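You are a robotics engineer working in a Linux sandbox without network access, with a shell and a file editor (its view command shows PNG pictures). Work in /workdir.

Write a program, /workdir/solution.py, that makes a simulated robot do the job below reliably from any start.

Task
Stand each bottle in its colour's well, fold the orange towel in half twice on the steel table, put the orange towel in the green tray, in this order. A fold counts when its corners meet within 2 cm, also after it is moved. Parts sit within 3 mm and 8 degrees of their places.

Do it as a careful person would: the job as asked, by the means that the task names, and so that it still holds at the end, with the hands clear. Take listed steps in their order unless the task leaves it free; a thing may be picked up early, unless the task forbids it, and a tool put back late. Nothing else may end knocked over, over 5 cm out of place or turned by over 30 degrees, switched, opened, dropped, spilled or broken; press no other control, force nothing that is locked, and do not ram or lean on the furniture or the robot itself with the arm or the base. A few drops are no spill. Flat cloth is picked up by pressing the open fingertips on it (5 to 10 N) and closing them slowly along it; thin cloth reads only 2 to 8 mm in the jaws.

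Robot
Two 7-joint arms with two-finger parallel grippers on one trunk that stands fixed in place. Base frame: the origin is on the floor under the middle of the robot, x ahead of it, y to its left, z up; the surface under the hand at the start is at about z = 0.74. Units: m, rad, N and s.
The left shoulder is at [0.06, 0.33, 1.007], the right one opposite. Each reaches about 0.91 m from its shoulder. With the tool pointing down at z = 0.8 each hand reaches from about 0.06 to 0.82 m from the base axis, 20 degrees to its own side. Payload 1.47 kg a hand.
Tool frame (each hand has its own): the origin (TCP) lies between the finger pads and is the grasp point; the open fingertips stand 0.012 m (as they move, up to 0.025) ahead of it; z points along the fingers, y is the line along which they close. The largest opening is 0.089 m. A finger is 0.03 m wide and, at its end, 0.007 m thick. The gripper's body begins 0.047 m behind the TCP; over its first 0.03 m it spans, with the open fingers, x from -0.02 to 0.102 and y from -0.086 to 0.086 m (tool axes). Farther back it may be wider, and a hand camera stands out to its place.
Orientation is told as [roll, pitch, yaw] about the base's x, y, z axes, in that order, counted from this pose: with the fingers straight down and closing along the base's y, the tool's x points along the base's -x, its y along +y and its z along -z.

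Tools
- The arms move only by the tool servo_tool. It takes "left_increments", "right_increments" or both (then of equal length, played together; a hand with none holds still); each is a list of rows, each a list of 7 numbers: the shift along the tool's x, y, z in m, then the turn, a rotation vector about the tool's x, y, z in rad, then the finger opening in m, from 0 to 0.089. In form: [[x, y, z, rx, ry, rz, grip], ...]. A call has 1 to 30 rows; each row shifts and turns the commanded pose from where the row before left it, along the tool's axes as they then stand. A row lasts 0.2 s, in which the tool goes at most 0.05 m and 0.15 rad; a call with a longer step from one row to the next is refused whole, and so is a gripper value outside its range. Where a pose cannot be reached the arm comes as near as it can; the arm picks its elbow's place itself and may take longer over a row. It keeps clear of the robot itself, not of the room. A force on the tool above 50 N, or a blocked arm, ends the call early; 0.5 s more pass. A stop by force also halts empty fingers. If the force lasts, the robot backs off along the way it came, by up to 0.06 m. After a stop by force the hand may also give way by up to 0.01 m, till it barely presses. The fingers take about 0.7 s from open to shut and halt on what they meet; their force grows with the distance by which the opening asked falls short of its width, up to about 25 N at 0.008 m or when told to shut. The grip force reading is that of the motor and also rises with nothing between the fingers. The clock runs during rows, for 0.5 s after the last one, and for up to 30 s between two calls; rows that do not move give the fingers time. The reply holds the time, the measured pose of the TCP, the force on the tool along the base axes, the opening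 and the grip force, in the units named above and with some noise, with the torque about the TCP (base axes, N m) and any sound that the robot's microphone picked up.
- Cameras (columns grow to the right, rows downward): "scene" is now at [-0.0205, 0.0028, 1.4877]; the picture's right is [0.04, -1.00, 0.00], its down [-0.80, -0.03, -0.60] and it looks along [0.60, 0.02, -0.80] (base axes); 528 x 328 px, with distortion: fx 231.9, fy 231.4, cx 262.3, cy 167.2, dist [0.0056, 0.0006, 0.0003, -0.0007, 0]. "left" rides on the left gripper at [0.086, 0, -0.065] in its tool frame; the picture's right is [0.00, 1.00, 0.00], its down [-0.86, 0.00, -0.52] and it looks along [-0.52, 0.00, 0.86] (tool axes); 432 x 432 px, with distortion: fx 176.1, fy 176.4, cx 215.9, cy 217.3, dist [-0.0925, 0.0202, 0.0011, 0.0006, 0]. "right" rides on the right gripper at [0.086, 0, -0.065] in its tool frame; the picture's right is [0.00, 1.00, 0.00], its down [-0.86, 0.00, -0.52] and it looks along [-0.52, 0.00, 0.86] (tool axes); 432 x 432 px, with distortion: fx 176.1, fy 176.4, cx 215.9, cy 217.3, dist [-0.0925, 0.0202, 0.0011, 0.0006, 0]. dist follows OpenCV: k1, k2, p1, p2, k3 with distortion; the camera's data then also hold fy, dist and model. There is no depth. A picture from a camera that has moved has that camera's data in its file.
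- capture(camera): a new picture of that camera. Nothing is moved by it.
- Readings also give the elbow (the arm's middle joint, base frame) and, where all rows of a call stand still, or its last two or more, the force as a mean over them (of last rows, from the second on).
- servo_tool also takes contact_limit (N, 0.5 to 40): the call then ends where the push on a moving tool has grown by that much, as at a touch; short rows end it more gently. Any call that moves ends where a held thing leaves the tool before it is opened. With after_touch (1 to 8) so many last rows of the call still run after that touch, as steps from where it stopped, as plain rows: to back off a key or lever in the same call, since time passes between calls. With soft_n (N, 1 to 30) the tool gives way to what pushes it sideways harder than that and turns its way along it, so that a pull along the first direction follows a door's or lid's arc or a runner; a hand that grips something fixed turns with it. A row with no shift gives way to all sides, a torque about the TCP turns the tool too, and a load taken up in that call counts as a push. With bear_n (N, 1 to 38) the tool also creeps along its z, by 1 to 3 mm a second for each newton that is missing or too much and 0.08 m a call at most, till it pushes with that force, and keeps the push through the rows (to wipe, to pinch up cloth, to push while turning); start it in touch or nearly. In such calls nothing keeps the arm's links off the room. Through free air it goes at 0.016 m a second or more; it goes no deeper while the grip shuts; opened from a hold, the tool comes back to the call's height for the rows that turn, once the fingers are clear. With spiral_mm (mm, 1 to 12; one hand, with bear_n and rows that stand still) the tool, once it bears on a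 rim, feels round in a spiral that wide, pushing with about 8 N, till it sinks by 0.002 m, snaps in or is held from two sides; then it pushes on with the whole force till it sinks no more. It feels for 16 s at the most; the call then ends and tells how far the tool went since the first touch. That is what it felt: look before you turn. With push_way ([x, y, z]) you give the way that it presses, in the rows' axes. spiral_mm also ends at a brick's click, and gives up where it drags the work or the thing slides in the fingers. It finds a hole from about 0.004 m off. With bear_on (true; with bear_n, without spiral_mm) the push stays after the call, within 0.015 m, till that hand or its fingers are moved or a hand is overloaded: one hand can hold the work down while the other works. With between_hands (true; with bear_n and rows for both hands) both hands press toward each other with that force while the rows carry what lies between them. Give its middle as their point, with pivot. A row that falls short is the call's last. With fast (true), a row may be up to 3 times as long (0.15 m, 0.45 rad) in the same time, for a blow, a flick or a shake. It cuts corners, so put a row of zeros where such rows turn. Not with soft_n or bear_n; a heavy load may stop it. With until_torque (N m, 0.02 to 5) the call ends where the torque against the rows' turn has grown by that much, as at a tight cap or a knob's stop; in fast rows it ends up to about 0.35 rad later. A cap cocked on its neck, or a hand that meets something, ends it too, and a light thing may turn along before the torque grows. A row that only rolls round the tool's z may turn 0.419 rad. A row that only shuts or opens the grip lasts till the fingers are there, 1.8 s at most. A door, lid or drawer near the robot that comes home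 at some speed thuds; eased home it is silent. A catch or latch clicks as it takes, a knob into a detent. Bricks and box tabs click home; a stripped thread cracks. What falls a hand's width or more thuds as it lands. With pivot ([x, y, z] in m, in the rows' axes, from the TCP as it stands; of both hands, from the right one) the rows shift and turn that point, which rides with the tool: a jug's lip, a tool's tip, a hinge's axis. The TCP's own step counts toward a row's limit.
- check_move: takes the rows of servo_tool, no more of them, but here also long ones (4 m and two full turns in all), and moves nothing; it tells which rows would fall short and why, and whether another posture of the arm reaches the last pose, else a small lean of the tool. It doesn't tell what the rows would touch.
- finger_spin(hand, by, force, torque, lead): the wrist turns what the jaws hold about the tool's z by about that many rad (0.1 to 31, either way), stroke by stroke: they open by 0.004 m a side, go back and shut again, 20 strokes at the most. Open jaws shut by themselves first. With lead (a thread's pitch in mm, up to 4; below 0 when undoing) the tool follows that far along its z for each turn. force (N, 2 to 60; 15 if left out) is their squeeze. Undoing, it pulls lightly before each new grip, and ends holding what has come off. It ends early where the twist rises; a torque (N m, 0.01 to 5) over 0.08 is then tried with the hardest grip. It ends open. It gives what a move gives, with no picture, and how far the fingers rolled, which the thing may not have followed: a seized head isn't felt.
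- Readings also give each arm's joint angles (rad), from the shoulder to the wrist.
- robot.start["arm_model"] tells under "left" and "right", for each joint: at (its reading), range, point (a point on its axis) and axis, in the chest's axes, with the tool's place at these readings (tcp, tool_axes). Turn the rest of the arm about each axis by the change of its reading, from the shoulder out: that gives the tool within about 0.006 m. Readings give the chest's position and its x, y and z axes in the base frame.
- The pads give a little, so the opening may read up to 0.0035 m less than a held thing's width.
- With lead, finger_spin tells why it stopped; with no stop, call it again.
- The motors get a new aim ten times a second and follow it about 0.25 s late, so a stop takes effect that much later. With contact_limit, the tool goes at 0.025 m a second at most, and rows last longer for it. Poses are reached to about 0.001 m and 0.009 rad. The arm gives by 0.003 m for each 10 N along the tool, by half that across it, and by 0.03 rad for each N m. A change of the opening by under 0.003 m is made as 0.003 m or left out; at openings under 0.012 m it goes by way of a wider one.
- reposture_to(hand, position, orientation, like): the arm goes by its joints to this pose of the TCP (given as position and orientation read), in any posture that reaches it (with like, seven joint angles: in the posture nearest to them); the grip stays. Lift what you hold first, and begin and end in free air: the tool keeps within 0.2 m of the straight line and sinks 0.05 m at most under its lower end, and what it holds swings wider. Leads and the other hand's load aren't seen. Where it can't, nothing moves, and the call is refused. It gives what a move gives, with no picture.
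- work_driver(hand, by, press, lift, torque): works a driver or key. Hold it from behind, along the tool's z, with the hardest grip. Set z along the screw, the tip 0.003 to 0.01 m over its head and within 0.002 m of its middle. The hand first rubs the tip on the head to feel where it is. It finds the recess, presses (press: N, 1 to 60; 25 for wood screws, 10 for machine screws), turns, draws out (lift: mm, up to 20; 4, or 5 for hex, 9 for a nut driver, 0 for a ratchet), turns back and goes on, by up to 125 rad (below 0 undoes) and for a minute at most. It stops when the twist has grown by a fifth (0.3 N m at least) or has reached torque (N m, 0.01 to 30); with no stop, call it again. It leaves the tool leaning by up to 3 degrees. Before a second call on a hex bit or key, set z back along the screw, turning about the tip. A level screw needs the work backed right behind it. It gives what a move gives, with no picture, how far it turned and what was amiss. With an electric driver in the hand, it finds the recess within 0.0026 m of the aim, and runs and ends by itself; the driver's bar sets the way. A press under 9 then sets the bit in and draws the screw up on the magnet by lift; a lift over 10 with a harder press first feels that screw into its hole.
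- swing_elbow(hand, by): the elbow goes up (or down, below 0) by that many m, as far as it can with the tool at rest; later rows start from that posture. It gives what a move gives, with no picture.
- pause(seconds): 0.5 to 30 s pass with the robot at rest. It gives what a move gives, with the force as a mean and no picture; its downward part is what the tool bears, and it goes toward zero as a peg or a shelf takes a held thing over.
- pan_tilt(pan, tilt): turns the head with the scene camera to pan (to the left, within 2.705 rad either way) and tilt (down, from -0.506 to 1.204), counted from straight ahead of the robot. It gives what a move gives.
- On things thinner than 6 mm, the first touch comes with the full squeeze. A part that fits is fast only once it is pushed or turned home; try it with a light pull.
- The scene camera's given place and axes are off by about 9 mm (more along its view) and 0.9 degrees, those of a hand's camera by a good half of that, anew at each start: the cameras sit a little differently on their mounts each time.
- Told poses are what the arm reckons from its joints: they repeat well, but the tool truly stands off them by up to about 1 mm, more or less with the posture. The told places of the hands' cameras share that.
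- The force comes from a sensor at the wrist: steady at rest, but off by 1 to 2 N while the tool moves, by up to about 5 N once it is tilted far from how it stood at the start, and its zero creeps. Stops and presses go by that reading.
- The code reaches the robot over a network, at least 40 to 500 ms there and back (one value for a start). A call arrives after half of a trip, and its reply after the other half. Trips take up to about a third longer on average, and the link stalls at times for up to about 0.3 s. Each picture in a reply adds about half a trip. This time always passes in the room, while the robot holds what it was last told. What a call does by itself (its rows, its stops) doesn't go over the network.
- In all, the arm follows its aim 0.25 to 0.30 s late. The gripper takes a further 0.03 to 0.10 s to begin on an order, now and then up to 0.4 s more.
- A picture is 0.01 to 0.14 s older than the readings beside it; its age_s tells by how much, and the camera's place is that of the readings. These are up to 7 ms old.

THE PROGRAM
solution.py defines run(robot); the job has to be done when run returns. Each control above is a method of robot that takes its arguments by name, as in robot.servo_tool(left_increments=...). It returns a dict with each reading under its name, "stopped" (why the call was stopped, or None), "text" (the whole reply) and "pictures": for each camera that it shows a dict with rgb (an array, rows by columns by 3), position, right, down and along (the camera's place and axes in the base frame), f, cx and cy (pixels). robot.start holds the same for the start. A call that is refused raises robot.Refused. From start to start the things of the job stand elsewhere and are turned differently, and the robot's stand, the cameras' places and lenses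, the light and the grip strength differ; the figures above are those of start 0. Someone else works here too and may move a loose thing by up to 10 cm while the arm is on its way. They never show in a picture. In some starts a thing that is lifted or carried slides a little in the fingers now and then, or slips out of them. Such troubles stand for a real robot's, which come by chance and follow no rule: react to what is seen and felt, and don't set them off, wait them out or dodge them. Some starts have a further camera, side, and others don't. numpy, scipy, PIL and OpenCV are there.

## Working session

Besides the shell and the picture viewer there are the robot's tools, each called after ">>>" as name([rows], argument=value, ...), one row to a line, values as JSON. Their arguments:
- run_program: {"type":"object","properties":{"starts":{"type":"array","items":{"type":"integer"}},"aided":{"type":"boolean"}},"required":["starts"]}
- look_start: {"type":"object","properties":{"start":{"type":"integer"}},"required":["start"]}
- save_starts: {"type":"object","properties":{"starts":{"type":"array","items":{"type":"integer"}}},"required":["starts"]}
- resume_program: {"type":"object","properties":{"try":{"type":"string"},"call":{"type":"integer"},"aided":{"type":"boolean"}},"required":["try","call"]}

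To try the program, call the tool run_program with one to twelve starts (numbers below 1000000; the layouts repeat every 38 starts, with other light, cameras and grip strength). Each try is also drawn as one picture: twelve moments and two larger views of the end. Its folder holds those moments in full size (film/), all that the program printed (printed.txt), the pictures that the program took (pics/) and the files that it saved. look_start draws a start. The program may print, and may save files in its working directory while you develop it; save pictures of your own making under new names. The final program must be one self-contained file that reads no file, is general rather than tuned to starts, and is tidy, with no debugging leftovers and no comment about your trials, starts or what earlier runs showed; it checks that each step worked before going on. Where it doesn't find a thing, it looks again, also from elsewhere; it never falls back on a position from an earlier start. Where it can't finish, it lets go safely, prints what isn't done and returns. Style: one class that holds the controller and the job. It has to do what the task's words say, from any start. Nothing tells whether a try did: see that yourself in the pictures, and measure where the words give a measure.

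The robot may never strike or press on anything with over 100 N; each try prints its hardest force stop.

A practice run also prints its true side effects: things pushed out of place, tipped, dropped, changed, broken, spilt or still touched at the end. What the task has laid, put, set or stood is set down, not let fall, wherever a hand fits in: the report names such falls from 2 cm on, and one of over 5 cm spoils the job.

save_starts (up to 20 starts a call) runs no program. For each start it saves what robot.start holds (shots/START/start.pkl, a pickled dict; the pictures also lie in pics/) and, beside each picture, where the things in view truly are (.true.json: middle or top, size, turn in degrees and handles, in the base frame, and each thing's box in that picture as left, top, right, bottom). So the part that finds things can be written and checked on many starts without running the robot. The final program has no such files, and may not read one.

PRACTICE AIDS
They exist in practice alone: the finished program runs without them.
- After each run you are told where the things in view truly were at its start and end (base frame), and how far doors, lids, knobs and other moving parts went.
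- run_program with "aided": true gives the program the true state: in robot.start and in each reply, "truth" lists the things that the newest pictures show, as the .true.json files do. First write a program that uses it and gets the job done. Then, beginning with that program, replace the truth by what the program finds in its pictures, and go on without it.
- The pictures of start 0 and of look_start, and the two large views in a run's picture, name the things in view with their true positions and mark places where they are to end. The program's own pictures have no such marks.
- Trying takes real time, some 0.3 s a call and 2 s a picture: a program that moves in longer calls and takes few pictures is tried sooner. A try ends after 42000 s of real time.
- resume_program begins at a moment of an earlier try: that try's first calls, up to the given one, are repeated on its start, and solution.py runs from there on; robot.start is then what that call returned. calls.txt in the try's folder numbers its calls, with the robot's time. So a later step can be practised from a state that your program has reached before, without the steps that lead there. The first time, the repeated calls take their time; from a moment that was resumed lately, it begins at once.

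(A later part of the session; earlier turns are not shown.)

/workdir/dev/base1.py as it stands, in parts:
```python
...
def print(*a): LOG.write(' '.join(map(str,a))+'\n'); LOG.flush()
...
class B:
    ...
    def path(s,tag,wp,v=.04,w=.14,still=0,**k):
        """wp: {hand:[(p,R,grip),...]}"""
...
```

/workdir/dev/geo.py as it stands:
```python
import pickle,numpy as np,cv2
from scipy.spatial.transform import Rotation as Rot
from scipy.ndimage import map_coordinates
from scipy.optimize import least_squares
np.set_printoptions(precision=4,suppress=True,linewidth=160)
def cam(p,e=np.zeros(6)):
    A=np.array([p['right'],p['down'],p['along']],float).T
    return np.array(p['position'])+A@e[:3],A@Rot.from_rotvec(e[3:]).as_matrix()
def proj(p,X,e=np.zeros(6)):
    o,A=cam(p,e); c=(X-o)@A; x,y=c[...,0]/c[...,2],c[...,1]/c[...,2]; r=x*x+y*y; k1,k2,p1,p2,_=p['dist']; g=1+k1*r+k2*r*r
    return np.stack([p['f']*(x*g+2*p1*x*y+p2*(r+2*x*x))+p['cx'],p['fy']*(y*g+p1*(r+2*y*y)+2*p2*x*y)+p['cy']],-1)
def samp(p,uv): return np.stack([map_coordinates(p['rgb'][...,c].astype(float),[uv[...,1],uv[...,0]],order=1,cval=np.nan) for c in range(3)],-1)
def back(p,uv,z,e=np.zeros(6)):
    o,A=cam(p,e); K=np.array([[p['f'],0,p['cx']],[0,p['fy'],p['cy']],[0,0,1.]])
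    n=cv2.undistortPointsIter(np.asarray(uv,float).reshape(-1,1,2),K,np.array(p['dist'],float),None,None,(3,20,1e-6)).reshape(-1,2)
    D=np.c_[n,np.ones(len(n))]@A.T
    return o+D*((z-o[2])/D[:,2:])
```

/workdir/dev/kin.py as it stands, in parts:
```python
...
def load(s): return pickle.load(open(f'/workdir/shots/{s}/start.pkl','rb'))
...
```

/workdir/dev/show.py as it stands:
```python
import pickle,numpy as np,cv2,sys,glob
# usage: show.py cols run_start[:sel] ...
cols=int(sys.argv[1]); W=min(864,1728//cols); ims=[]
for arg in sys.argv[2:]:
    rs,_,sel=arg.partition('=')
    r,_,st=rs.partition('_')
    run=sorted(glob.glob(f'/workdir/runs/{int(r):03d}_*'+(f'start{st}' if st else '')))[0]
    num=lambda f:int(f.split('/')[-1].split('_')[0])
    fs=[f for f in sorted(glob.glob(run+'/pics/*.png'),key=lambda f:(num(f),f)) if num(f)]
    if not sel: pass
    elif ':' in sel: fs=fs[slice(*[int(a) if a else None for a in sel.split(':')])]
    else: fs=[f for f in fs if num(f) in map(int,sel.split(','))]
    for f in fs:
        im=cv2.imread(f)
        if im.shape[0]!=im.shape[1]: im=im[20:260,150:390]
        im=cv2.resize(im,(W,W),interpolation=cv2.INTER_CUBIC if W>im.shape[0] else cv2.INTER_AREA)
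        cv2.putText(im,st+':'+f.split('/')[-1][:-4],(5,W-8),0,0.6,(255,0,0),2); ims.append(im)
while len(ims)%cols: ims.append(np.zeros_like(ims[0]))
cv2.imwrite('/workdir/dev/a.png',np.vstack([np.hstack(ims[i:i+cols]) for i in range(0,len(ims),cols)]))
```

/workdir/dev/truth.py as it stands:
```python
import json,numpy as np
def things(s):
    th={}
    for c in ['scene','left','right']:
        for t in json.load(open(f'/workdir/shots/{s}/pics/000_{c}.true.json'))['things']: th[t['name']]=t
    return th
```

View /workdir/dev/a.png

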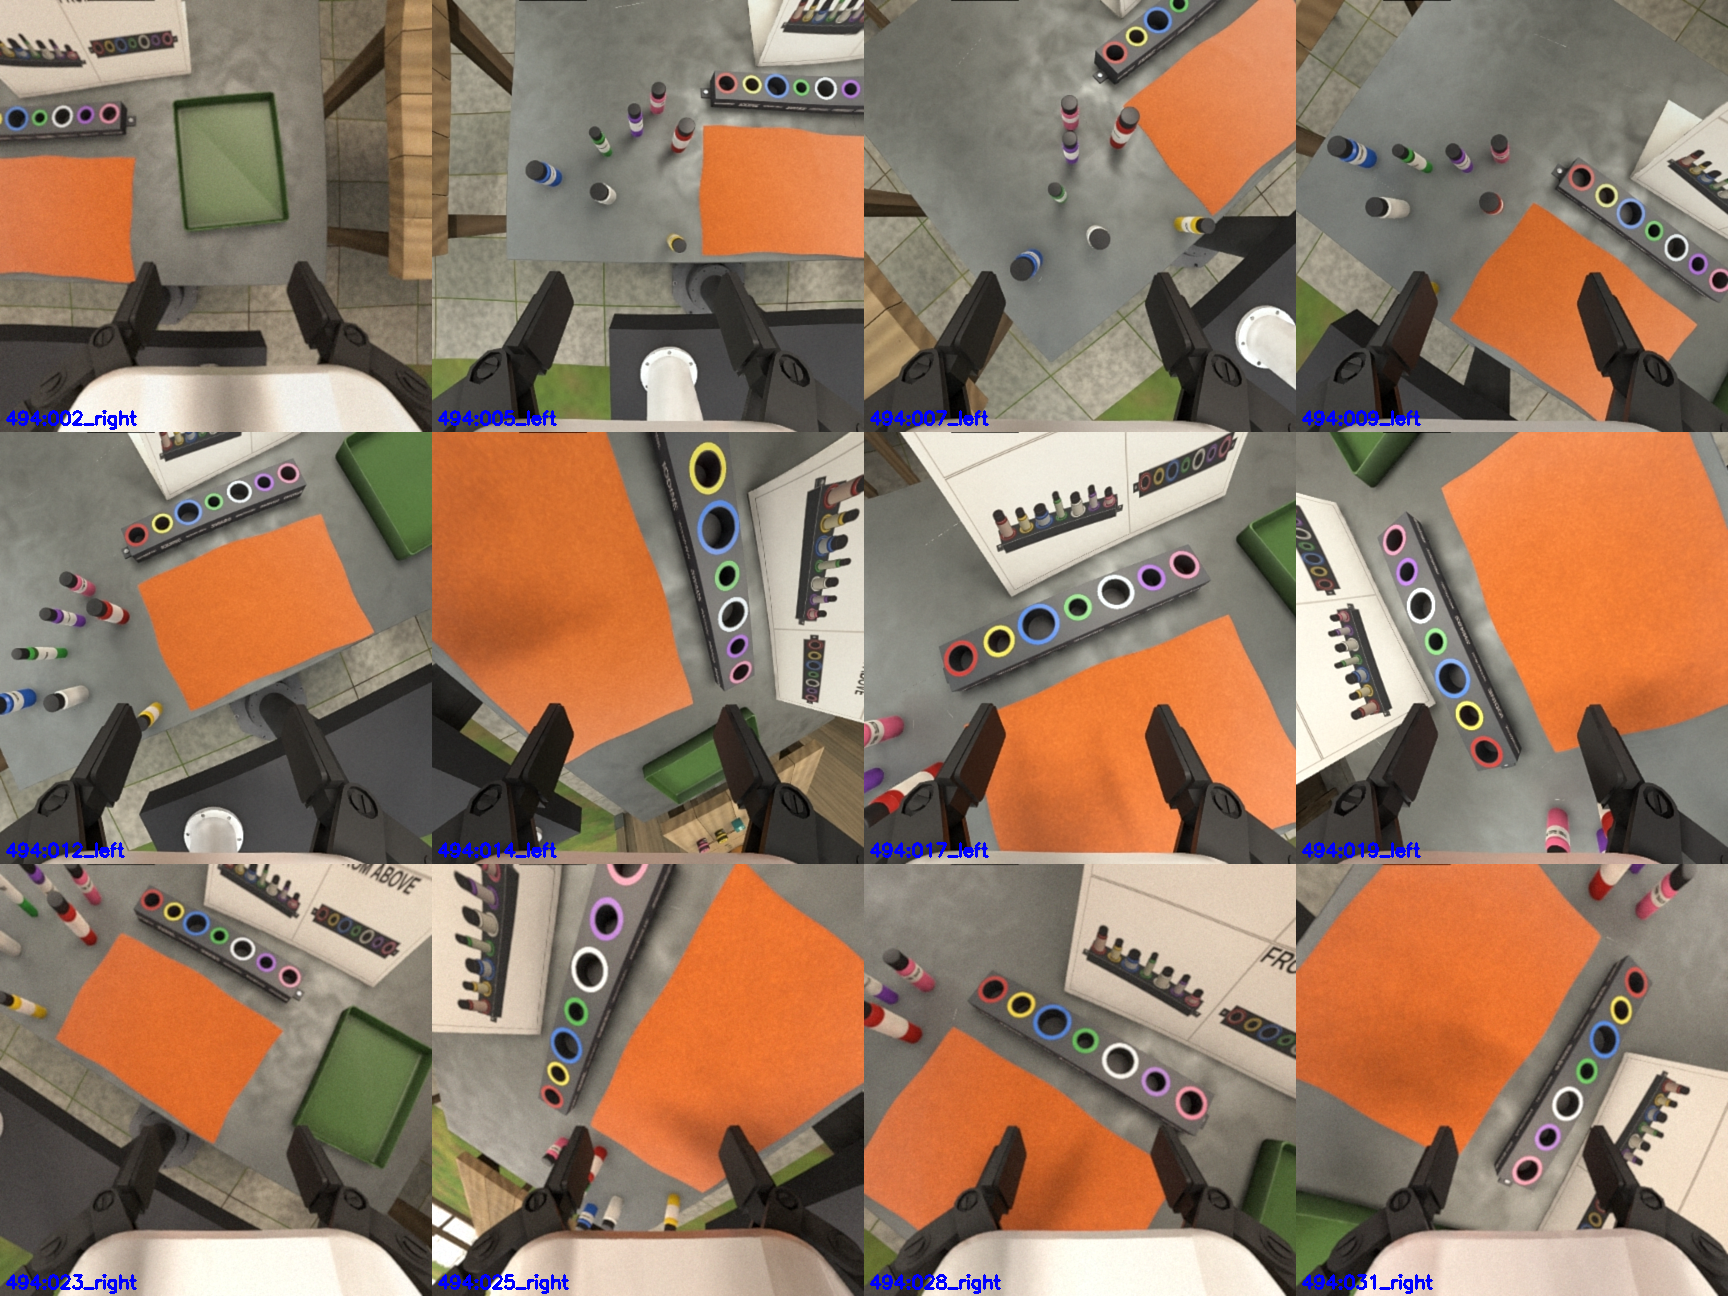

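```bash
cd /workdir; a=""; for s in 494 498 500 503 504 507 510 513 515 520 523 527; do a="$a 14_$s=1:2"; done; python3 dev/show.py 4 $a
```

```text
(no output)
```

View /workdir/dev/a.png

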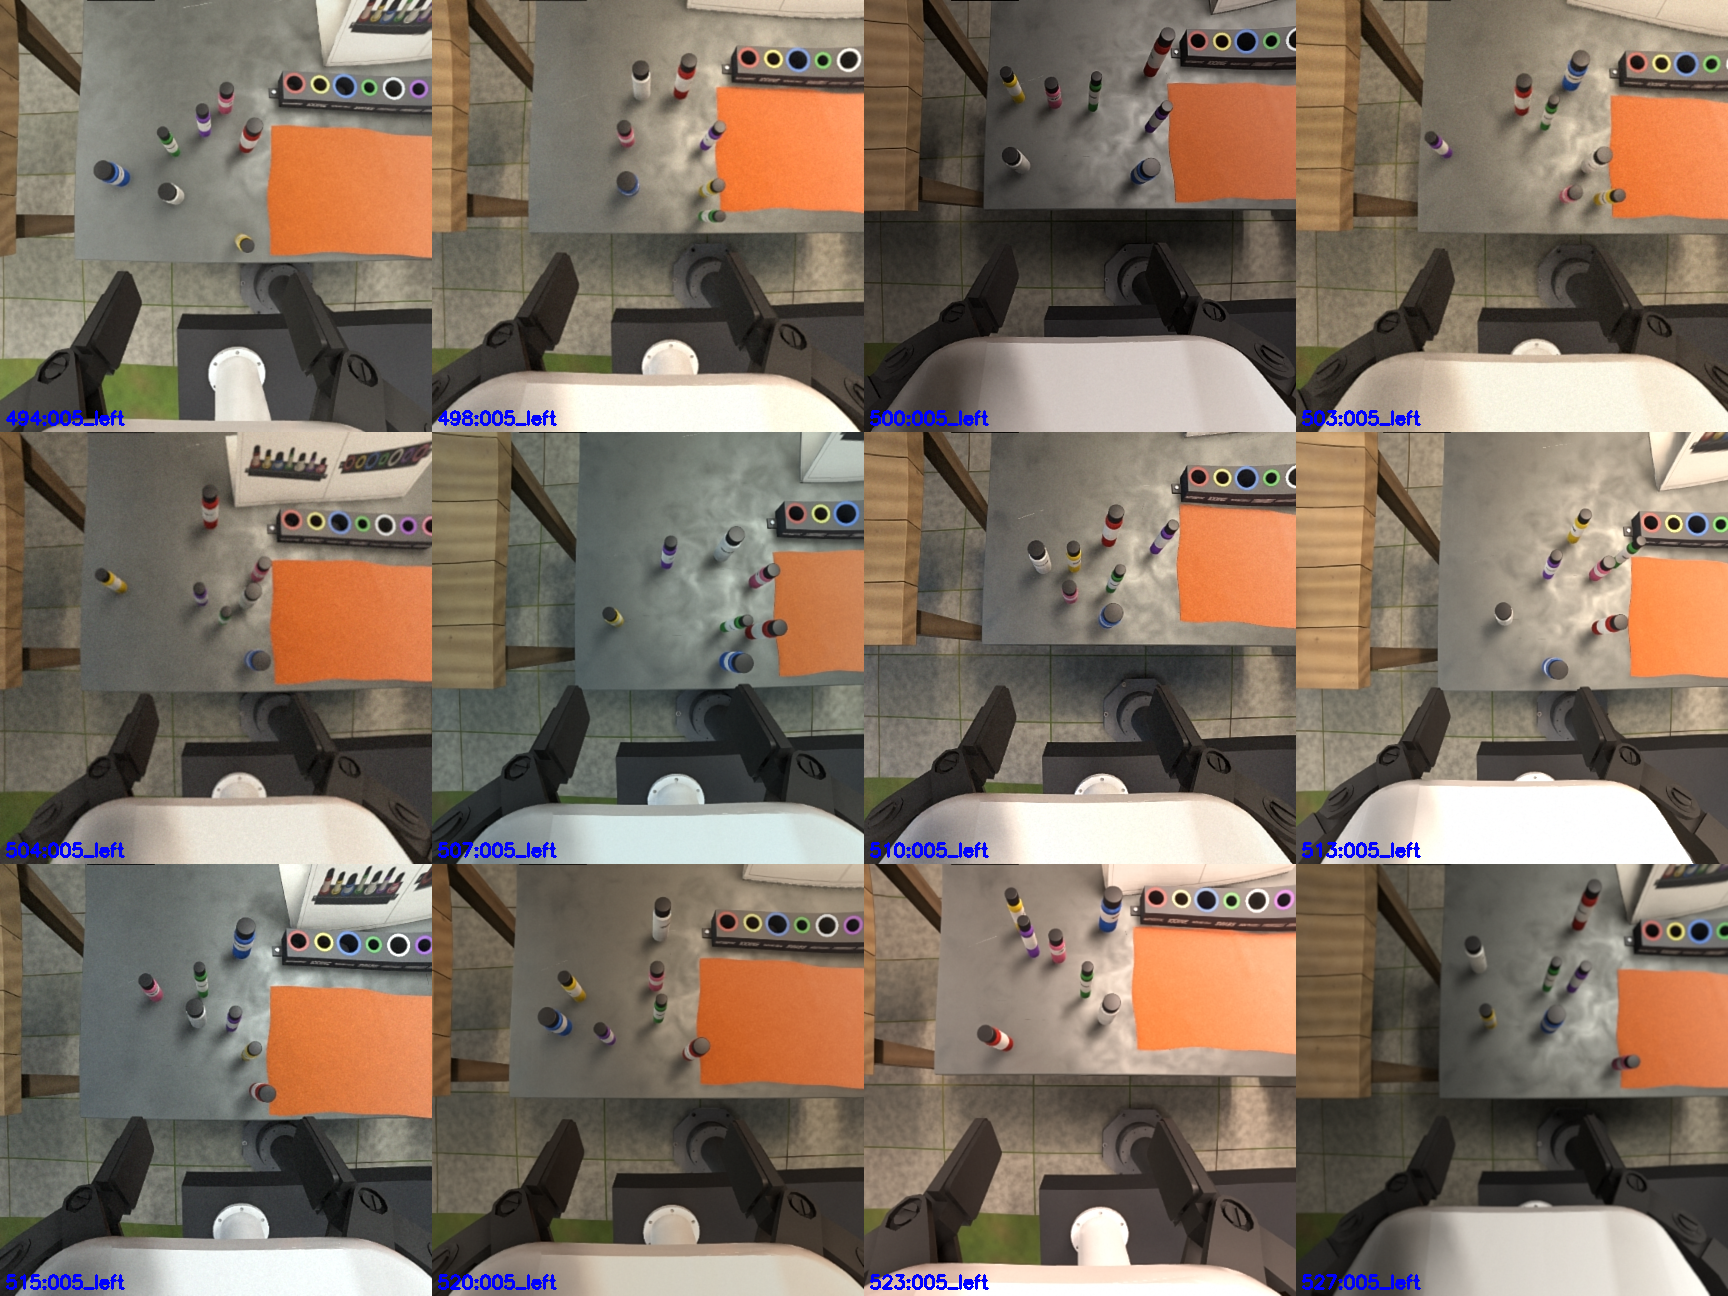

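```bash
cd /workdir; grep -l "left the tool\|left the" runs/*/log.txt runs/*/printed.txt 2>/dev/null | head -20; grep -h "left the" runs/*/log.txt | sed -E 's/ q \[.*\]//' | cut -c1-220 | head -12
python3 - <<'EOF'
import sys; sys.path.insert(0,'dev')
from truth import *
import re,glob
print('fixed end motion in flip')
for d in sorted(glob.glob('runs/017_*')):
    T={l.split()[1]:np.array(eval(l.split()[2])) for l in open(d+'/log.txt') if l.startswith('TOWEL')}
    f=lambda t:T[t][2:].mean(0)[:2]
    print(np.round((f('top2')-f('pinched2'))*1000),np.round((f('free2')-f('pinched2'))*1000),end=' | ')
print()
for s in range(38):
    th=things(s)
    try:
        tb=np.array(th['steel table']['top']); C=np.array(th['orange towel']['own_corners'])
        tr=th.get('tray'); 
        B=np.array([t['middle'] for n,t in th.items() if 'bottle' in n])
        if tr:
            a=np.radians(tr['yaw']+90); u=np.array([np.cos(a),np.sin(a)]); v=np.array([-u[1],u[0]]); K=np.array([np.array(tr['top'][:2])+i*.14*u+j*.11*v for i in(-1,1) for j in(-1,1)])
        print(s,tb[:2],'near-edge',np.round(np.sort(C[:,0])[:2]-tb[0]+.39,3),'far-ring',np.round(np.sort(C[:,0])[2:]-tb[0],3),'yc',round(C[:,1].mean()-tb[1],3),'trayL',np.round(K[np.argsort(-K[:,1])[:2]]-[tb[0]-.39,0],2).tolist() if tr else None,'leaf',np.round(np.array(th['leaflet']['middle'][:2])-tb[:2],2) if 'leaflet' in th else None,th['leaflet']['yaw'] if 'leaflet' in th else '',len(B))
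    except Exception as e: print(s,'err',e,list(th))
print(th.get('leaflet'), th.get('red care bottle'), th['steel table'])
EOF
```

```text
runs/007_start3/log.txt
runs/010_start151/log.txt
runs/012_start265/log.txt
runs/012_start455/log.txt
runs/015_start417/log.txt
runs/016_start151/log.txt
runs/006_start23/printed.txt
runs/006_start37/printed.txt
lift       68.2 right [0.4435, -0.0605, 0.8001] F [-0.1, 0.1, -0.1] w 0.0004 0.0 stopped in row 3 (right hand): the held thing left the tool; the commanded pose is now the measured one
move       101.2 right [0.4399, -0.2269, 0.7922] F [-0.1, -0.3, -0.2] w 0.0 23.1 stopped in row 3 (right hand): the held thing left the tool; the commanded pose is now the measured one
lift       53.0 left [0.446, -0.0632, 0.9685] F [0.1, 0.5, -0.3] w 0.0033 0.0 stopped in row 9 (left hand): the held thing left the tool; the commanded pose is now the measured one
lift       53.0 right [0.545, -0.0651, 0.9685] F [-0.3, 0.0, -0.2] w 0.0033 1.8 stopped in row 9 (left hand): the held thing left the tool; the commanded pose is now the measured one
move       103.1 right [0.5088, -0.065, 0.8053] F [-0.3, -0.6, -0.2] M [0.05, -0.02, 0.0] w 0.0357 3.0 stopped in row 4 (right hand): the held thing left the tool; the commanded pose is now the measured one
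move       101.0 right [0.5054, -0.066, 0.7759] F [0.3, -0.3, 0.6] M [0.06, -0.02, -0.01] w 0.0036 21.8 stopped in row 3 (right hand): the held thing left the tool; the commanded pose is now the measured one
move       124.0 right [0.4055, -0.0243, 0.8293] F [0.0, 0.0, -0.1] M [0.0, 0.01, 0.0] w 0.0 23.1 stopped in row 4 (right hand): the held thing left the tool; the commanded pose is now the measured one
lay        114.4 right [0.4244, 0.0537, 0.8516] F [-0.2, 0.0, 0.4] M [0.01, -0.04, 0.0] w 0.0 18.2 stopped in row 11 (right hand): the held thing left the tool; the commanded pose is now the measured one
fixed end motion in flip
[1. 4.] [1. 7.] | [ 1. 12.] [ 1. 15.] | [1. 8.] [ 1. 10.] | [-1. 13.] [-1. 15.] | [1. 5.] [2. 7.] | [ 0. 15.] [ 0. 16.] | [1. 4.] [1. 8.] | [1. 4.] [1. 7.] | [ 2. 10.] [ 1. 12.] | [1. 7.] [ 1. 11.] | [2. 5.] [1. 7.] | [ 1. 10.] [ 1. 13.] | 
0 err 'middle' ['red care bottle', 'yellow care bottle', 'blue care bottle', 'green care bottle', 'white care bottle', 'purple care bottle', 'pink care bottle', 'orange towel', 'steel table', 'tray', 'leaflet', 'green tray']
1 err 'middle' ['red care bottle', 'yellow care bottle', 'blue care bottle', 'green care bottle', 'white care bottle', 'purple care bottle', 'pink care bottle', 'orange towel', 'steel table', 'tray']
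2 err 'middle' ['red care bottle', 'yellow care bottle', 'blue care bottle', 'green care bottle', 'white care bottle', 'purple care bottle', 'pink care bottle', 'orange towel', 'steel table', 'tray']
3 err 'middle' ['red care bottle', 'yellow care bottle', 'blue care bottle', 'green care bottle', 'white care bottle', 'purple care bottle', 'pink care bottle', 'orange towel', 'steel table', 'tray']
4 err 'middle' ['red care bottle', 'yellow care bottle', 'blue care bottle', 'green care bottle', 'white care bottle', 'purple care bottle', 'pink care bottle', 'orange towel', 'steel table', 'tray', 'green tray']
5 err 'middle' ['red care bottle', 'yellow care bottle', 'blue care bottle', 'green care bottle', 'white care bottle', 'purple care bottle', 'pink care bottle', 'orange towel', 'steel table', 'tray']
6 err 'middle' ['red care bottle', 'yellow care bottle', 'blue care bottle', 'green care bottle', 'white care bottle', 'purple care bottle', 'pink care bottle', 'orange towel', 'steel table', 'tray']
7 err 'middle' ['red care bottle', 'yellow care bottle', 'blue care bottle', 'green care bottle', 'white care bottle', 'purple care bottle', 'pink care bottle', 'orange towel', 'steel table', 'tray', 'green tray']
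8 err 'middle' ['red care bottle', 'yellow care bottle', 'blue care bottle', 'green care bottle', 'white care bottle', 'purple care bottle', 'pink care bottle', 'orange towel', 'steel table', 'tray', 'green tray']
9 err 'middle' ['red care bottle', 'yellow care bottle', 'blue care bottle', 'green care bottle', 'white care bottle', 'purple care bottle', 'pink care bottle', 'orange towel', 'steel table', 'tray']
10 err 'middle' ['red care bottle', 'yellow care bottle', 'blue care bottle', 'green care bottle', 'white care bottle', 'purple care bottle', 'pink care bottle', 'orange towel', 'steel table', 'tray', 'green tray']
11 err 'middle' ['red care bottle', 'yellow care bottle', 'blue care bottle', 'green care bottle', 'white care bottle', 'purple care bottle', 'pink care bottle', 'orange towel', 'steel table', 'tray', 'green tray']
12 err 'middle' ['red care bottle', 'yellow care bottle', 'blue care bottle', 'green care bottle', 'white care bottle', 'purple care bottle', 'pink care bottle', 'orange towel', 'steel table', 'tray']
13 err 'middle' ['red care bottle', 'yellow care bottle', 'blue care bottle', 'green care bottle', 'white care bottle', 'purple care bottle', 'pink care bottle', 'orange towel', 'steel table', 'tray', 'green tray', 'leaflet']
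14 err 'middle' ['red care bottle', 'yellow care bottle', 'blue care bottle', 'green care bottle', 'white care bottle', 'purple care bottle', 'pink care bottle', 'orange towel', 'steel table', 'tray']
15 err 'middle' ['red care bottle', 'yellow care bottle', 'blue care bottle', 'green care bottle', 'white care bottle', 'purple care bottle', 'pink care bottle', 'orange towel', 'steel table', 'tray']
16 err 'middle' ['red care bottle', 'yellow care bottle', 'blue care bottle', 'green care bottle', 'white care bottle', 'purple care bottle', 'pink care bottle', 'orange towel', 'steel table', 'tray', 'green tray']
17 err 'middle' ['red care bottle', 'yellow care bottle', 'blue care bottle', 'green care bottle', 'white care bottle', 'purple care bottle', 'pink care bottle', 'orange towel', 'steel table', 'tray']
18 err 'middle' ['red care bottle', 'yellow care bottle', 'blue care bottle', 'green care bottle', 'white care bottle', 'purple care bottle', 'pink care bottle', 'orange towel', 'steel table', 'tray', 'green tray']
19 err 'middle' ['red care bottle', 'yellow care bottle', 'blue care bottle', 'green care bottle', 'white care bottle', 'purple care bottle', 'pink care bottle', 'orange towel', 'steel table', 'tray']
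20 err 'middle' ['red care bottle', 'yellow care bottle', 'blue care bottle', 'green care bottle', 'white care bottle', 'purple care bottle', 'pink care bottle', 'orange towel', 'steel table', 'tray']
21 err 'middle' ['red care bottle', 'yellow care bottle', 'blue care bottle', 'green care bottle', 'white care bottle', 'purple care bottle', 'pink care bottle', 'orange towel', 'steel table', 'tray', 'green tray', 'leaflet']
22 err 'middle' ['red care bottle', 'yellow care bottle', 'blue care bottle', 'green care bottle', 'white care bottle', 'purple care bottle', 'pink care bottle', 'orange towel', 'steel table', 'tray']
23 err 'middle' ['red care bottle', 'yellow care bottle', 'blue care bottle', 'green care bottle', 'white care bottle', 'purple care bottle', 'pink care bottle', 'orange towel', 'steel table', 'tray']
24 err 'middle' ['red care bottle', 'yellow care bottle', 'blue care bottle', 'green care bottle', 'white care bottle', 'purple care bottle', 'pink care bottle', 'orange towel', 'steel table', 'tray', 'green tray']
25 err 'middle' ['red care bottle', 'yellow care bottle', 'blue care bottle', 'green care bottle', 'white care bottle', 'purple care bottle', 'pink care bottle', 'orange towel', 'steel table', 'tray', 'green tray']
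26 err 'middle' ['red care bottle', 'yellow care bottle', 'blue care bottle', 'green care bottle', 'white care bottle', 'purple care bottle', 'pink care bottle', 'orange towel', 'steel table', 'tray', 'green tray']
27 err 'middle' ['red care bottle', 'yellow care bottle', 'blue care bottle', 'green care bottle', 'white care bottle', 'purple care bottle', 'pink care bottle', 'orange towel', 'steel table', 'tray', 'green tray']
28 err 'middle' ['red care bottle', 'yellow care bottle', 'blue care bottle', 'green care bottle', 'white care bottle', 'purple care bottle', 'pink care bottle', 'orange towel', 'steel table', 'tray']
29 err 'middle' ['red care bottle', 'yellow care bottle', 'blue care bottle', 'green care bottle', 'white care bottle', 'purple care bottle', 'pink care bottle', 'orange towel', 'steel table', 'tray', 'green tray']
30 err 'middle' ['red care bottle', 'yellow care bottle', 'blue care bottle', 'green care bottle', 'white care bottle', 'purple care bottle', 'pink care bottle', 'orange towel', 'steel table', 'tray', 'green tray']
31 err 'middle' ['red care bottle', 'yellow care bottle', 'blue care bottle', 'green care bottle', 'white care bottle', 'purple care bottle', 'pink care bottle', 'orange towel', 'steel table', 'tray']
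32 err 'middle' ['red care bottle', 'yellow care bottle', 'blue care bottle', 'green care bottle', 'white care bottle', 'purple care bottle', 'pink care bottle', 'orange towel', 'steel table', 'tray']
33 err 'middle' ['red care bottle', 'yellow care bottle', 'blue care bottle', 'green care bottle', 'white care bottle', 'purple care bottle', 'pink care bottle', 'orange towel', 'steel table', 'tray']
34 err 'middle' ['red care bottle', 'yellow care bottle', 'blue care bottle', 'green care bottle', 'white care bottle', 'purple care bottle', 'pink care bottle', 'orange towel', 'steel table', 'tray', 'green tray']
35 err 'middle' ['red care bottle', 'yellow care bottle', 'blue care bottle', 'green care bottle', 'white care bottle', 'purple care bottle', 'pink care bottle', 'orange towel', 'steel table', 'tray']
36 err 'middle' ['red care bottle', 'yellow care bottle', 'blue care bottle', 'green care bottle', 'white care bottle', 'purple care bottle', 'pink care bottle', 'orange towel', 'steel table', 'tray', 'green tray']
37 err 'middle' ['red care bottle', 'yellow care bottle', 'blue care bottle', 'green care bottle', 'white care bottle', 'purple care bottle', 'pink care bottle', 'orange towel', 'steel table', 'tray', 'green tray', 'leaflet']
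{'name': 'leaflet', 'centre': [0.822, -0.056, 0.873], 'size': [0.42, 0.193, 0.265], 'yaw': -90.0, 'tilt': 0, 'foot_top_z': [0.74, 1.005], 'box': [170, 267, 332, 365]} {'name': 'red care bottle', 'centre': [0.381, 0.258, 0.784], 'size': [0.032, 0.032, 0.089], 'yaw': -137.0, 'tilt': 0, 'foot_top_z': [0.74, 0.829], 'box': [430, 134, 434, 145]} {'name': 'steel table', 'top': [0.69, -0.05, 0.74], 'size': [1.24, 0.7], 'yaw': -90.0}
```

```bash
cd /workdir; python3 - <<'EOF'
import sys; sys.path.insert(0,'dev')
from truth import *
for s in range(38):
    th=things(s)
    tb=np.array(th['steel table']['top']); C=np.array(th['orange towel']['own_corners']); tr=th.get('tray')
    a=np.radians(tr['yaw']+90); u=np.array([np.cos(a),np.sin(a)]); v=np.array([-u[1],u[0]]); K=np.array([np.array(tr['top'][:2])+i*.14*u+j*.11*v for i in(-1,1) for j in(-1,1)])
    K=K[np.argsort(-K[:,1])[:2]]; K=K[np.argsort(K[:,0])]
    print(s,tb[:2],th['steel table']['size'],'near',np.round((np.sort(C[:,0])[:2]-tb[0]+.39)*1000).astype(int),'far',np.round((np.sort(C[:,0])[2:]-tb[0])*1000).astype(int),'yc',round(C[:,1].mean(),2),'trayL',np.round(K-[tb[0]-.39,0],2).tolist(),*((np.round(np.array(th['leaflet']['centre'][:2])-tb[:2],2),th['leaflet']['yaw']) if 'leaflet' in th else ()))
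import pickle,glob
for d in sorted(glob.glob('runs/014_*')):
    S=pickle.load(open(d+'/shots.pkl','rb')); th={t['name']:t for s in S[:3] for t in s[3]}
    print(d[-3:],np.round(np.array(th['leaflet']['centre'][:2])-th['steel table']['top'][:2],3),th['leaflet']['yaw'],th['leaflet']['size'],end=' | ') if 'leaflet' in th else 0
EOF
grep -h "left the" runs/006_start*/printed.txt | cut -c1-200; grep -B3 -A3 "left the" runs/010_start151/log.txt | sed -E 's/ q \[.*\]//' | cut -c1-200
```

```text
0 [0.69 0.05] [1.24, 0.7] near [18 29] far [-91 -81] yc 0.05 trayL [[0.13, -0.28], [0.41, -0.25]] [ 0.18 -0.12] -85.0
1 [ 0.69 -0.05] [1.24, 0.7] near [84 86] far [-38 -29] yc -0.06 trayL [[0.17, -0.4], [0.44, -0.32]]
2 [0.69 0.  ] [1.24, 0.7] near [69 75] far [-42 -36] yc 0.01 trayL [[0.1, -0.33], [0.36, -0.22]]
3 [ 0.69 -0.05] [1.24, 0.7] near [65 66] far [-45 -43] yc -0.06 trayL [[0.2, -0.33], [0.47, -0.43]]
4 [0.74 0.  ] [1.24, 0.7] near [58 59] far [-52 -51] yc 0.01 trayL [[0.13, -0.28], [0.41, -0.3]]
5 [ 0.69 -0.15] [1.24, 0.7] near [53 82] far [-58 -38] yc -0.16 trayL [[0.05, -0.49], [0.31, -0.39]]
6 [ 0.79 -0.05] [1.24, 0.7] near [26 35] far [-84 -75] yc -0.04 trayL [[0.18, -0.31], [0.46, -0.32]]
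7 [ 0.69 -0.05] [1.24, 0.7] near [47 69] far [-63 -42] yc -0.03 trayL [[0.12, -0.28], [0.4, -0.31]]
8 [ 0.69 -0.05] [1.24, 0.7] near [ 97 119] far [-17  -2] yc -0.04 trayL [[0.06, -0.35], [0.34, -0.33]]
9 [ 0.74 -0.05] [1.24, 0.7] near [40 49] far [-70 -61] yc -0.05 trayL [[0.16, -0.34], [0.44, -0.36]]
10 [0.69 0.05] [1.24, 0.7] near [29 29] far [-81 -81] yc 0.04 trayL [[0.25, -0.19], [0.5, -0.31]]
11 [0.69 0.  ] [1.24, 0.7] near [59 66] far [-51 -44] yc -0.0 trayL [[0.19, -0.24], [0.45, -0.34]]
12 [ 0.79 -0.1 ] [1.24, 0.7] near [38 83] far [-73 -31] yc -0.09 trayL [[0.19, -0.37], [0.46, -0.44]]
13 [ 0.69 -0.1 ] [1.24, 0.7] near [36 39] far [-74 -71] yc -0.11 trayL [[0.14, -0.33], [0.42, -0.32]] [ 0.19 -0.09] -91.0
14 [ 0.69 -0.05] [1.24, 0.7] near [104 108] far [-18 -15] yc -0.04 trayL [[0.22, -0.29], [0.48, -0.4]]
15 [ 0.69 -0.05] [1.24, 0.7] near [67 75] far [-43 -38] yc -0.06 trayL [[0.15, -0.39], [0.42, -0.32]]
16 [ 0.79 -0.05] [1.24, 0.7] near [43 66] far [-67 -45] yc -0.06 trayL [[0.07, -0.34], [0.35, -0.32]]
17 [ 0.74 -0.05] [1.24, 0.7] near [55 59] far [-55 -51] yc -0.05 trayL [[0.13, -0.3], [0.39, -0.39]]
18 [ 0.69 -0.05] [1.24, 0.7] near [83 89] far [-38 -31] yc -0.07 trayL [[0.12, -0.28], [0.4, -0.3]]
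19 [ 0.69 -0.1 ] [1.24, 0.7] near [21 42] far [-89 -68] yc -0.11 trayL [[0.1, -0.4], [0.38, -0.34]]
20 [ 0.69 -0.05] [1.24, 0.7] near [16 74] far [-96 -38] yc -0.04 trayL [[0.14, -0.39], [0.39, -0.28]]
21 [0.69 0.05] [1.24, 0.7] near [12 23] far [-98 -87] yc 0.06 trayL [[0.09, -0.17], [0.36, -0.23]] [ 0.16 -0.03] -81.0
22 [ 0.69 -0.05] [1.24, 0.7] near [24 38] far [-87 -72] yc -0.04 trayL [[0.09, -0.4], [0.35, -0.32]]
23 [ 0.69 -0.1 ] [1.24, 0.7] near [46 71] far [-64 -39] yc -0.09 trayL [[0.16, -0.32], [0.42, -0.42]]
24 [0.74 0.  ] [1.24, 0.7] near [48 79] far [-63 -33] yc 0.01 trayL [[0.12, -0.31], [0.4, -0.31]]
25 [0.69 0.  ] [1.24, 0.7] near [100 122] far [-16   0] yc -0.01 trayL [[0.1, -0.23], [0.38, -0.29]]
26 [0.74 0.05] [1.24, 0.7] near [35 43] far [-75 -67] yc 0.06 trayL [[0.1, -0.17], [0.38, -0.19]]
27 [ 0.74 -0.05] [1.24, 0.7] near [48 79] far [-62 -38] yc -0.06 trayL [[0.19, -0.29], [0.45, -0.4]]
28 [ 0.74 -0.05] [1.24, 0.7] near [46 66] far [-65 -44] yc -0.03 trayL [[0.18, -0.31], [0.46, -0.34]]
29 [0.79 0.05] [1.24, 0.7] near [65 67] far [-45 -43] yc 0.04 trayL [[0.15, -0.28], [0.42, -0.21]]
30 [0.74 0.05] [1.24, 0.7] near [53 89] far [-58 -38] yc 0.05 trayL [[0.1, -0.3], [0.36, -0.2]]
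31 [ 0.79 -0.05] [1.24, 0.7] near [60 60] far [-56 -50] yc -0.04 trayL [[0.1, -0.31], [0.37, -0.36]]
32 [ 0.79 -0.1 ] [1.24, 0.7] near [70 77] far [-40 -38] yc -0.11 trayL [[0.1, -0.33], [0.37, -0.41]]
33 [ 0.74 -0.1 ] [1.24, 0.7] near [26 33] far [-84 -78] yc -0.08 trayL [[0.22, -0.35], [0.49, -0.42]]
34 [ 0.74 -0.05] [1.24, 0.7] near [40 49] far [-70 -61] yc -0.05 trayL [[0.13, -0.36], [0.41, -0.35]]
35 [0.69 0.  ] [1.24, 0.7] near [77 84] far [-36 -35] yc 0.0 trayL [[0.03, -0.32], [0.3, -0.24]]
36 [ 0.74 -0.05] [1.24, 0.7] near [25 30] far [-85 -80] yc -0.06 trayL [[0.06, -0.33], [0.34, -0.29]]
37 [ 0.69 -0.05] [1.24, 0.7] near [54 69] far [-56 -41] yc -0.06 trayL [[0.17, -0.33], [0.45, -0.39]] [ 0.13 -0.01] -90.0
arc1       22.7 left [0.3909, 0.1117, 0.7928] F [0.1, 0.1, 0.0] w 0.0024 25.0 q [0.332, 0.096, 0.248, 2.506, -0.047, 0.552, 0.571] stopped in row 3 (right hand): the held thing left the tool; the comm
arc1       22.7 right [0.3681, -0.2875, 0.7935] F [0.2, 0.2, -0.3] w 0.0 19.1 q [0.094, -0.166, 0.049, 2.812, 0.005, 0.492, 0.183] stopped in row 3 (right hand): the held thing left the tool; the comm
arc1       25.7 left [0.3898, 0.1398, 0.796] F [0.0, -0.2, 0.1] w 0.0 16.3 q [0.483, 0.038, 0.04, 2.569, -0.009, 0.536, -1.061] stopped in row 3 (left hand): the held thing left the tool; the commande
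arc1       25.7 right [0.3748, -0.2556, 0.7964] F [-0.3, -0.4, -0.1] w 0.0024 27.9 q [-0.126, -0.14, 0.379, 2.759, 0.093, 0.522, 1.766] stopped in row 3 (left hand): the held thing left the tool; the 
shut       49.0 left [0.4464, -0.0639, 0.768] F [1.0, 1.6, 9.4] w 0.0053 3.6 None
shut       49.0 right [0.5458, -0.0638, 0.7684] F [-0.2, -1.0, 10.1] w 0.0043 4.7 None
TOWEL pinched2 [[.557,-.256,.741],[.561,-.249,.742],[.556,.129,.742],[.549,.128,.741]] 0.765 0.46 d [  7   8 377 378 384 385]
lift       53.0 left [0.446, -0.0632, 0.9685] F [0.1, 0.5, -0.3] w 0.0033 0.0 stopped in row 9 (left hand): the held thing left the tool; the commanded pose is now the measured one
lift       53.0 right [0.545, -0.0651, 0.9685] F [-0.3, 0.0, -0.2] w 0.0033 1.8 stopped in row 9 (left hand): the held thing left the tool; the commanded pose is now the measured one
TOWEL hang2 [[.57,-.177,.741],[.579,-.077,.755],[.598,-.087,.757],[.577,-.028,.741]] 0.959 0.19 d [ 22  51  65  96 101 149]
over       56.8 left [0.4486, 0.0519, 0.9863] F [0.4, 0.4, -0.5] w 0.0033 0.1 None
over       56.8 right [0.5482, 0.0522, 0.9869] F [-0.1, 0.0, -0.2] w 0.0033 1.8 None
```

```bash
cd /workdir; ls runs/017_start37/film; python3 -c "
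import cv2
im=cv2.imread('runs/017_start37/film.png'); print(im.shape); h=im.shape[0]; cv2.imwrite('dev/a.png',im[int(h*.55):])"
```

```text
00_0s.png
01_28s.png
02_39s.png
03_63s.png
04_85s.png
05_99s.png
06_118s.png
07_134s.png
08_158s.png
09_188s.png
10_210s.png
11_237s.png
(1000, 1280, 3)
```

View /workdir/dev/a.png

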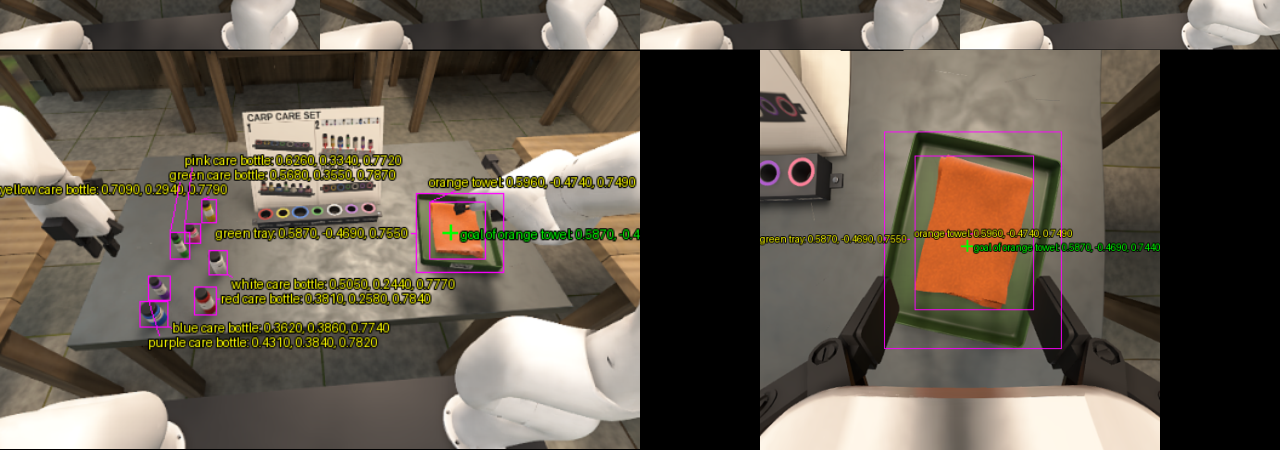

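```bash
cd /workdir; mkdir -p src; cat > dev/stats.py <<'EOF'
from geo import *
import glob
names='red yellow blue green white purple pink'.split()
D=np.array([.032,.027,.040,.022,.035,.025,.030]); H=np.array([.089,.079,.069,.094,.074,.084,.064])
def wb(p):
    v,u=np.mgrid[0:240:4,0:432:4]; X=back(p,np.c_[u.ravel(),v.ravel()],.74); px=p['rgb'][v.ravel(),u.ravel()].astype(float)+1
    m=(X[:,0]>.42)&(X[:,0]<.9)&(abs(X[:,1])<.55)&(px.max(1)<1.5*px.min(1))&(px.max(1)<240)&(px.min(1)>40)
    return np.median(px[m]/px[m].mean(1,keepdims=True),0),np.median(px[m].mean(1))
def hsv(c):
    return cv2.cvtColor(np.float32(c).reshape(-1,1,3),cv2.COLOR_RGB2HSV).reshape(-1,3)
out={k:[] for k in names+['towel','tray']}; rings={k:[] for k in names}
for d in sorted(glob.glob('/workdir/runs/014_*')):
    S=pickle.load(open(d+'/shots.pkl','rb')); th={t['name']:t for s in S[:4] for t in s[3]}
    print(d[-3:],[(s[0][0],np.round(wb(s[1])[0],2).tolist(),int(wb(s[1])[1])) for s in (S[0],S[1],S[2],S[4],S[8])],S[0][1]['f'],S[1][1]['f'])
    for s in S[1:5]:
        p=s[1]; g,V=wb(p); o=np.array(p['position'])
        for k,n in enumerate(names):
            c=np.array(th[n+' care bottle']['centre']); c[2]=.74; t=o-c; hd=np.hypot(*t[:2]); t[2]=0; t/=hd
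            if hd<.15: continue
            X=c+t*D[k]/2*np.array([1,1,1,.8,0])[:,None]+np.outer([.14,.45,.73,.9,1],[0,0,H[k]]); uv=proj(p,X)
            if uv[:,1].max()>240: continue
            px=samp(p,uv)/g/V
            if np.isfinite(px).all(): out[n].append(hsv(px))
        px=samp(p,proj(p,np.array([th['orange towel']['centre']])+[0,.1,0]))/g/V
        if np.isfinite(px).all(): out['towel'].append(hsv(px))
    p=S[0][1]; g,V=wb(p); out['tray'].append(hsv(samp(p,proj(p,np.array([th['tray']['top']])+[[0,0,0],[.08,.05,0],[-.08,-.05,0]]))/g/V))
for n,a in out.items():
    a=np.array(a); a[...,0]=(a[...,0]+60)%360-60; print(n,len(a))
    for j in range(a.shape[1]): print('   ',j,*[np.round(np.percentile(a[:,j,c],[5,50,95]),[0,2,2][c]) for c in range(3)])
EOF
cd dev; python3 stats.py
```

```text
494 [('r', [1.07, 1.02, 0.91], 124), ('l', [1.03, 1.02, 0.95], 124), ('l', [1.03, 1.02, 0.95], 127), ('l', [1.03, 1.02, 0.95], 125), ('r', [1.07, 1.01, 0.92], 125)] 176.1 176.1
498 [('r', [1.06, 1.01, 0.93], 112), ('l', [1.08, 1.02, 0.9], 133), ('l', [1.08, 1.02, 0.9], 160), ('l', [1.08, 1.02, 0.9], 138), ('r', [1.05, 1.0, 0.94], 120)] 176.1 176.1
500 [('r', [1.06, 1.0, 0.93], 151), ('l', [1.05, 1.0, 0.95], 105), ('l', [1.05, 1.0, 0.95], 125), ('l', [1.05, 1.0, 0.95], 99), ('r', [1.06, 1.0, 0.93], 99)] 176.1 176.1
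503 [('r', [1.12, 1.01, 0.87], 126), ('l', [1.1, 1.02, 0.88], 129), ('l', [1.1, 1.02, 0.88], 121), ('l', [1.1, 1.02, 0.88], 116), ('r', [1.12, 1.0, 0.88], 116)] 176.1 176.1
504 [('r', [1.09, 1.01, 0.89], 151), ('l', [1.08, 1.01, 0.91], 113), ('l', [1.08, 1.01, 0.91], 116), ('l', [1.08, 1.01, 0.91], 106), ('r', [1.09, 1.01, 0.9], 136)] 176.1 176.1
507 [('r', [1.08, 1.02, 0.89], 153), ('l', [0.98, 1.04, 0.98], 121), ('l', [0.98, 1.04, 0.98], 134), ('l', [0.97, 1.04, 0.99], 117), ('r', [1.07, 1.01, 0.92], 145)] 176.1 176.1
510 [('r', [1.06, 1.02, 0.91], 140), ('l', [1.07, 1.01, 0.91], 130), ('l', [1.08, 1.01, 0.91], 142), ('l', [1.07, 1.01, 0.92], 112), ('r', [1.04, 1.01, 0.95], 105)] 176.1 176.1
513 [('r', [1.07, 1.01, 0.91], 150), ('l', [1.09, 1.01, 0.9], 152), ('l', [1.09, 1.01, 0.9], 135), ('l', [1.09, 1.01, 0.9], 129), ('r', [1.08, 1.01, 0.91], 141)] 176.1 176.1
515 [('r', [1.03, 1.01, 0.96], 159), ('l', [0.98, 1.02, 1.0], 126), ('l', [0.98, 1.03, 1.0], 139), ('l', [0.97, 1.02, 1.0], 107), ('r', [1.03, 1.01, 0.95], 140)] 176.1 176.1
520 [('r', [1.1, 1.01, 0.88], 157), ('l', [1.12, 1.01, 0.87], 106), ('l', [1.12, 1.01, 0.86], 106), ('l', [1.11, 1.01, 0.88], 91), ('r', [1.1, 1.01, 0.89], 117)] 176.1 176.1
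523 [('r', [1.06, 1.01, 0.93], 148), ('l', [1.11, 0.99, 0.9], 158), ('l', [1.11, 0.99, 0.9], 140), ('l', [1.11, 0.99, 0.9], 144), ('r', [1.06, 1.01, 0.93], 111)] 176.1 176.1
527 [('r', [1.04, 1.01, 0.95], 146), ('l', [1.03, 1.02, 0.95], 108), ('l', [1.03, 1.02, 0.95], 140), ('l', [1.03, 1.02, 0.95], 95), ('r', [1.04, 1.01, 0.95], 129)] 176.1 176.1
red 30
    0 [-37.   2. 126.] [0.02 0.35 0.83] [0.44 0.75 1.14]
    1 [-14.  16. 249.] [0.02 0.1  0.7 ] [0.56 1.15 1.45]
    2 [-21.   3. 232.] [0.03 0.43 0.82] [0.26 0.93 1.56]
    3 [-43.   0. 271.] [0.03 0.26 0.73] [0.19 0.71 1.11]
    4 [-40.   6. 263.] [0.01 0.03 0.14] [0.44 0.8  1.17]
yellow 22
    0 [41. 47. 55.] [0.03 0.56 0.88] [0.56 0.98 1.53]
    1 [-16.  40.  52.] [0.04 0.18 0.85] [0.61 1.15 1.69]
    2 [-19.  46. 226.] [0.02 0.34 0.9 ] [0.22 1.   1.53]
    3 [-17.  46. 238.] [0.04 0.19 0.94] [0.13 0.49 1.12]
    4 [-46. 210. 287.] [0.01 0.05 0.14] [0.23 0.55 1.18]
blue 24
    0 [ 30. 221. 229.] [0.01 0.6  0.79] [0.37 0.74 1.01]
    1 [219. 223. 230.] [0.05 0.44 0.81] [0.63 0.92 1.46]
    2 [-47. 223. 248.] [0.03 0.31 0.67] [0.57 0.98 1.42]
    3 [  3. 224. 256.] [0.03 0.36 0.66] [0.14 0.6  1.17]
    4 [-34. 217. 288.] [0.02 0.05 0.1 ] [0.39 0.56 0.97]
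green 26
    0 [ 75. 120. 139.] [0.02 0.37 0.64] [0.36 0.63 1.12]
    1 [  4.  63. 255.] [0.02 0.08 0.5 ] [0.57 1.14 1.57]
    2 [ 17. 108. 215.] [0.03 0.27 0.57] [0.24 0.81 1.58]
    3 [-23. 110. 284.] [0.03 0.23 0.54] [0.13 0.48 1.07]
    4 [-41. 167. 285.] [0.01 0.04 0.21] [0.28 0.64 1.1 ]
white 27
    0 [-22.  34. 276.] [0.01 0.05 0.11] [0.54 0.85 1.32]
    1 [ -6.  29. 257.] [0.03 0.07 0.13] [0.91 1.1  1.6 ]
    2 [ -7.  31. 248.] [0.02 0.06 0.13] [0.45 1.2  1.86]
    3 [-37.  37. 277.] [0.03 0.05 0.19] [0.23 0.48 1.39]
    4 [-37.   6. 286.] [0.03 0.05 0.09] [0.36 0.5  1.02]
purple 29
    0 [ -4. 267. 283.] [0.02 0.54 0.67] [0.48 0.79 1.26]
    1 [-12.  61. 273.] [0.03 0.14 0.64] [0.7  1.08 1.56]
    2 [-16. 268. 295.] [0.03 0.4  0.61] [0.23 1.01 1.4 ]
    3 [-46. 257. 287.] [0.02 0.22 0.58] [0.22 0.48 1.07]
    4 [-41.  14. 282.] [0.02 0.04 0.17] [0.21 0.71 1.12]
pink 29
    0 [-37. -18.   5.] [0.02 0.28 0.56] [0.52 0.86 1.09]
    1 [-36. -18. -11.] [0.07 0.48 0.54] [0.66 1.05 1.38]
    2 [-26. -17. 257.] [0.07 0.37 0.55] [0.29 1.08 1.55]
    3 [-46. -19. 150.] [0.03 0.33 0.54] [0.18 0.74 1.15]
    4 [-40.  11. 281.] [0.02 0.05 0.24] [0.29 0.57 1.06]
towel 48
    0 [18. 21. 25.] [0.09 0.67 0.78] [0.25 1.72 1.96]
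tray 12
    0 [89. 91. 97.] [0.13 0.16 0.29] [0.95 1.16 1.26]
    1 [89. 91. 99.] [0.12 0.16 0.31] [0.94 1.21 1.26]
    2 [87. 91. 97.] [0.14 0.2  0.3 ] [0.92 1.09 1.18]
```

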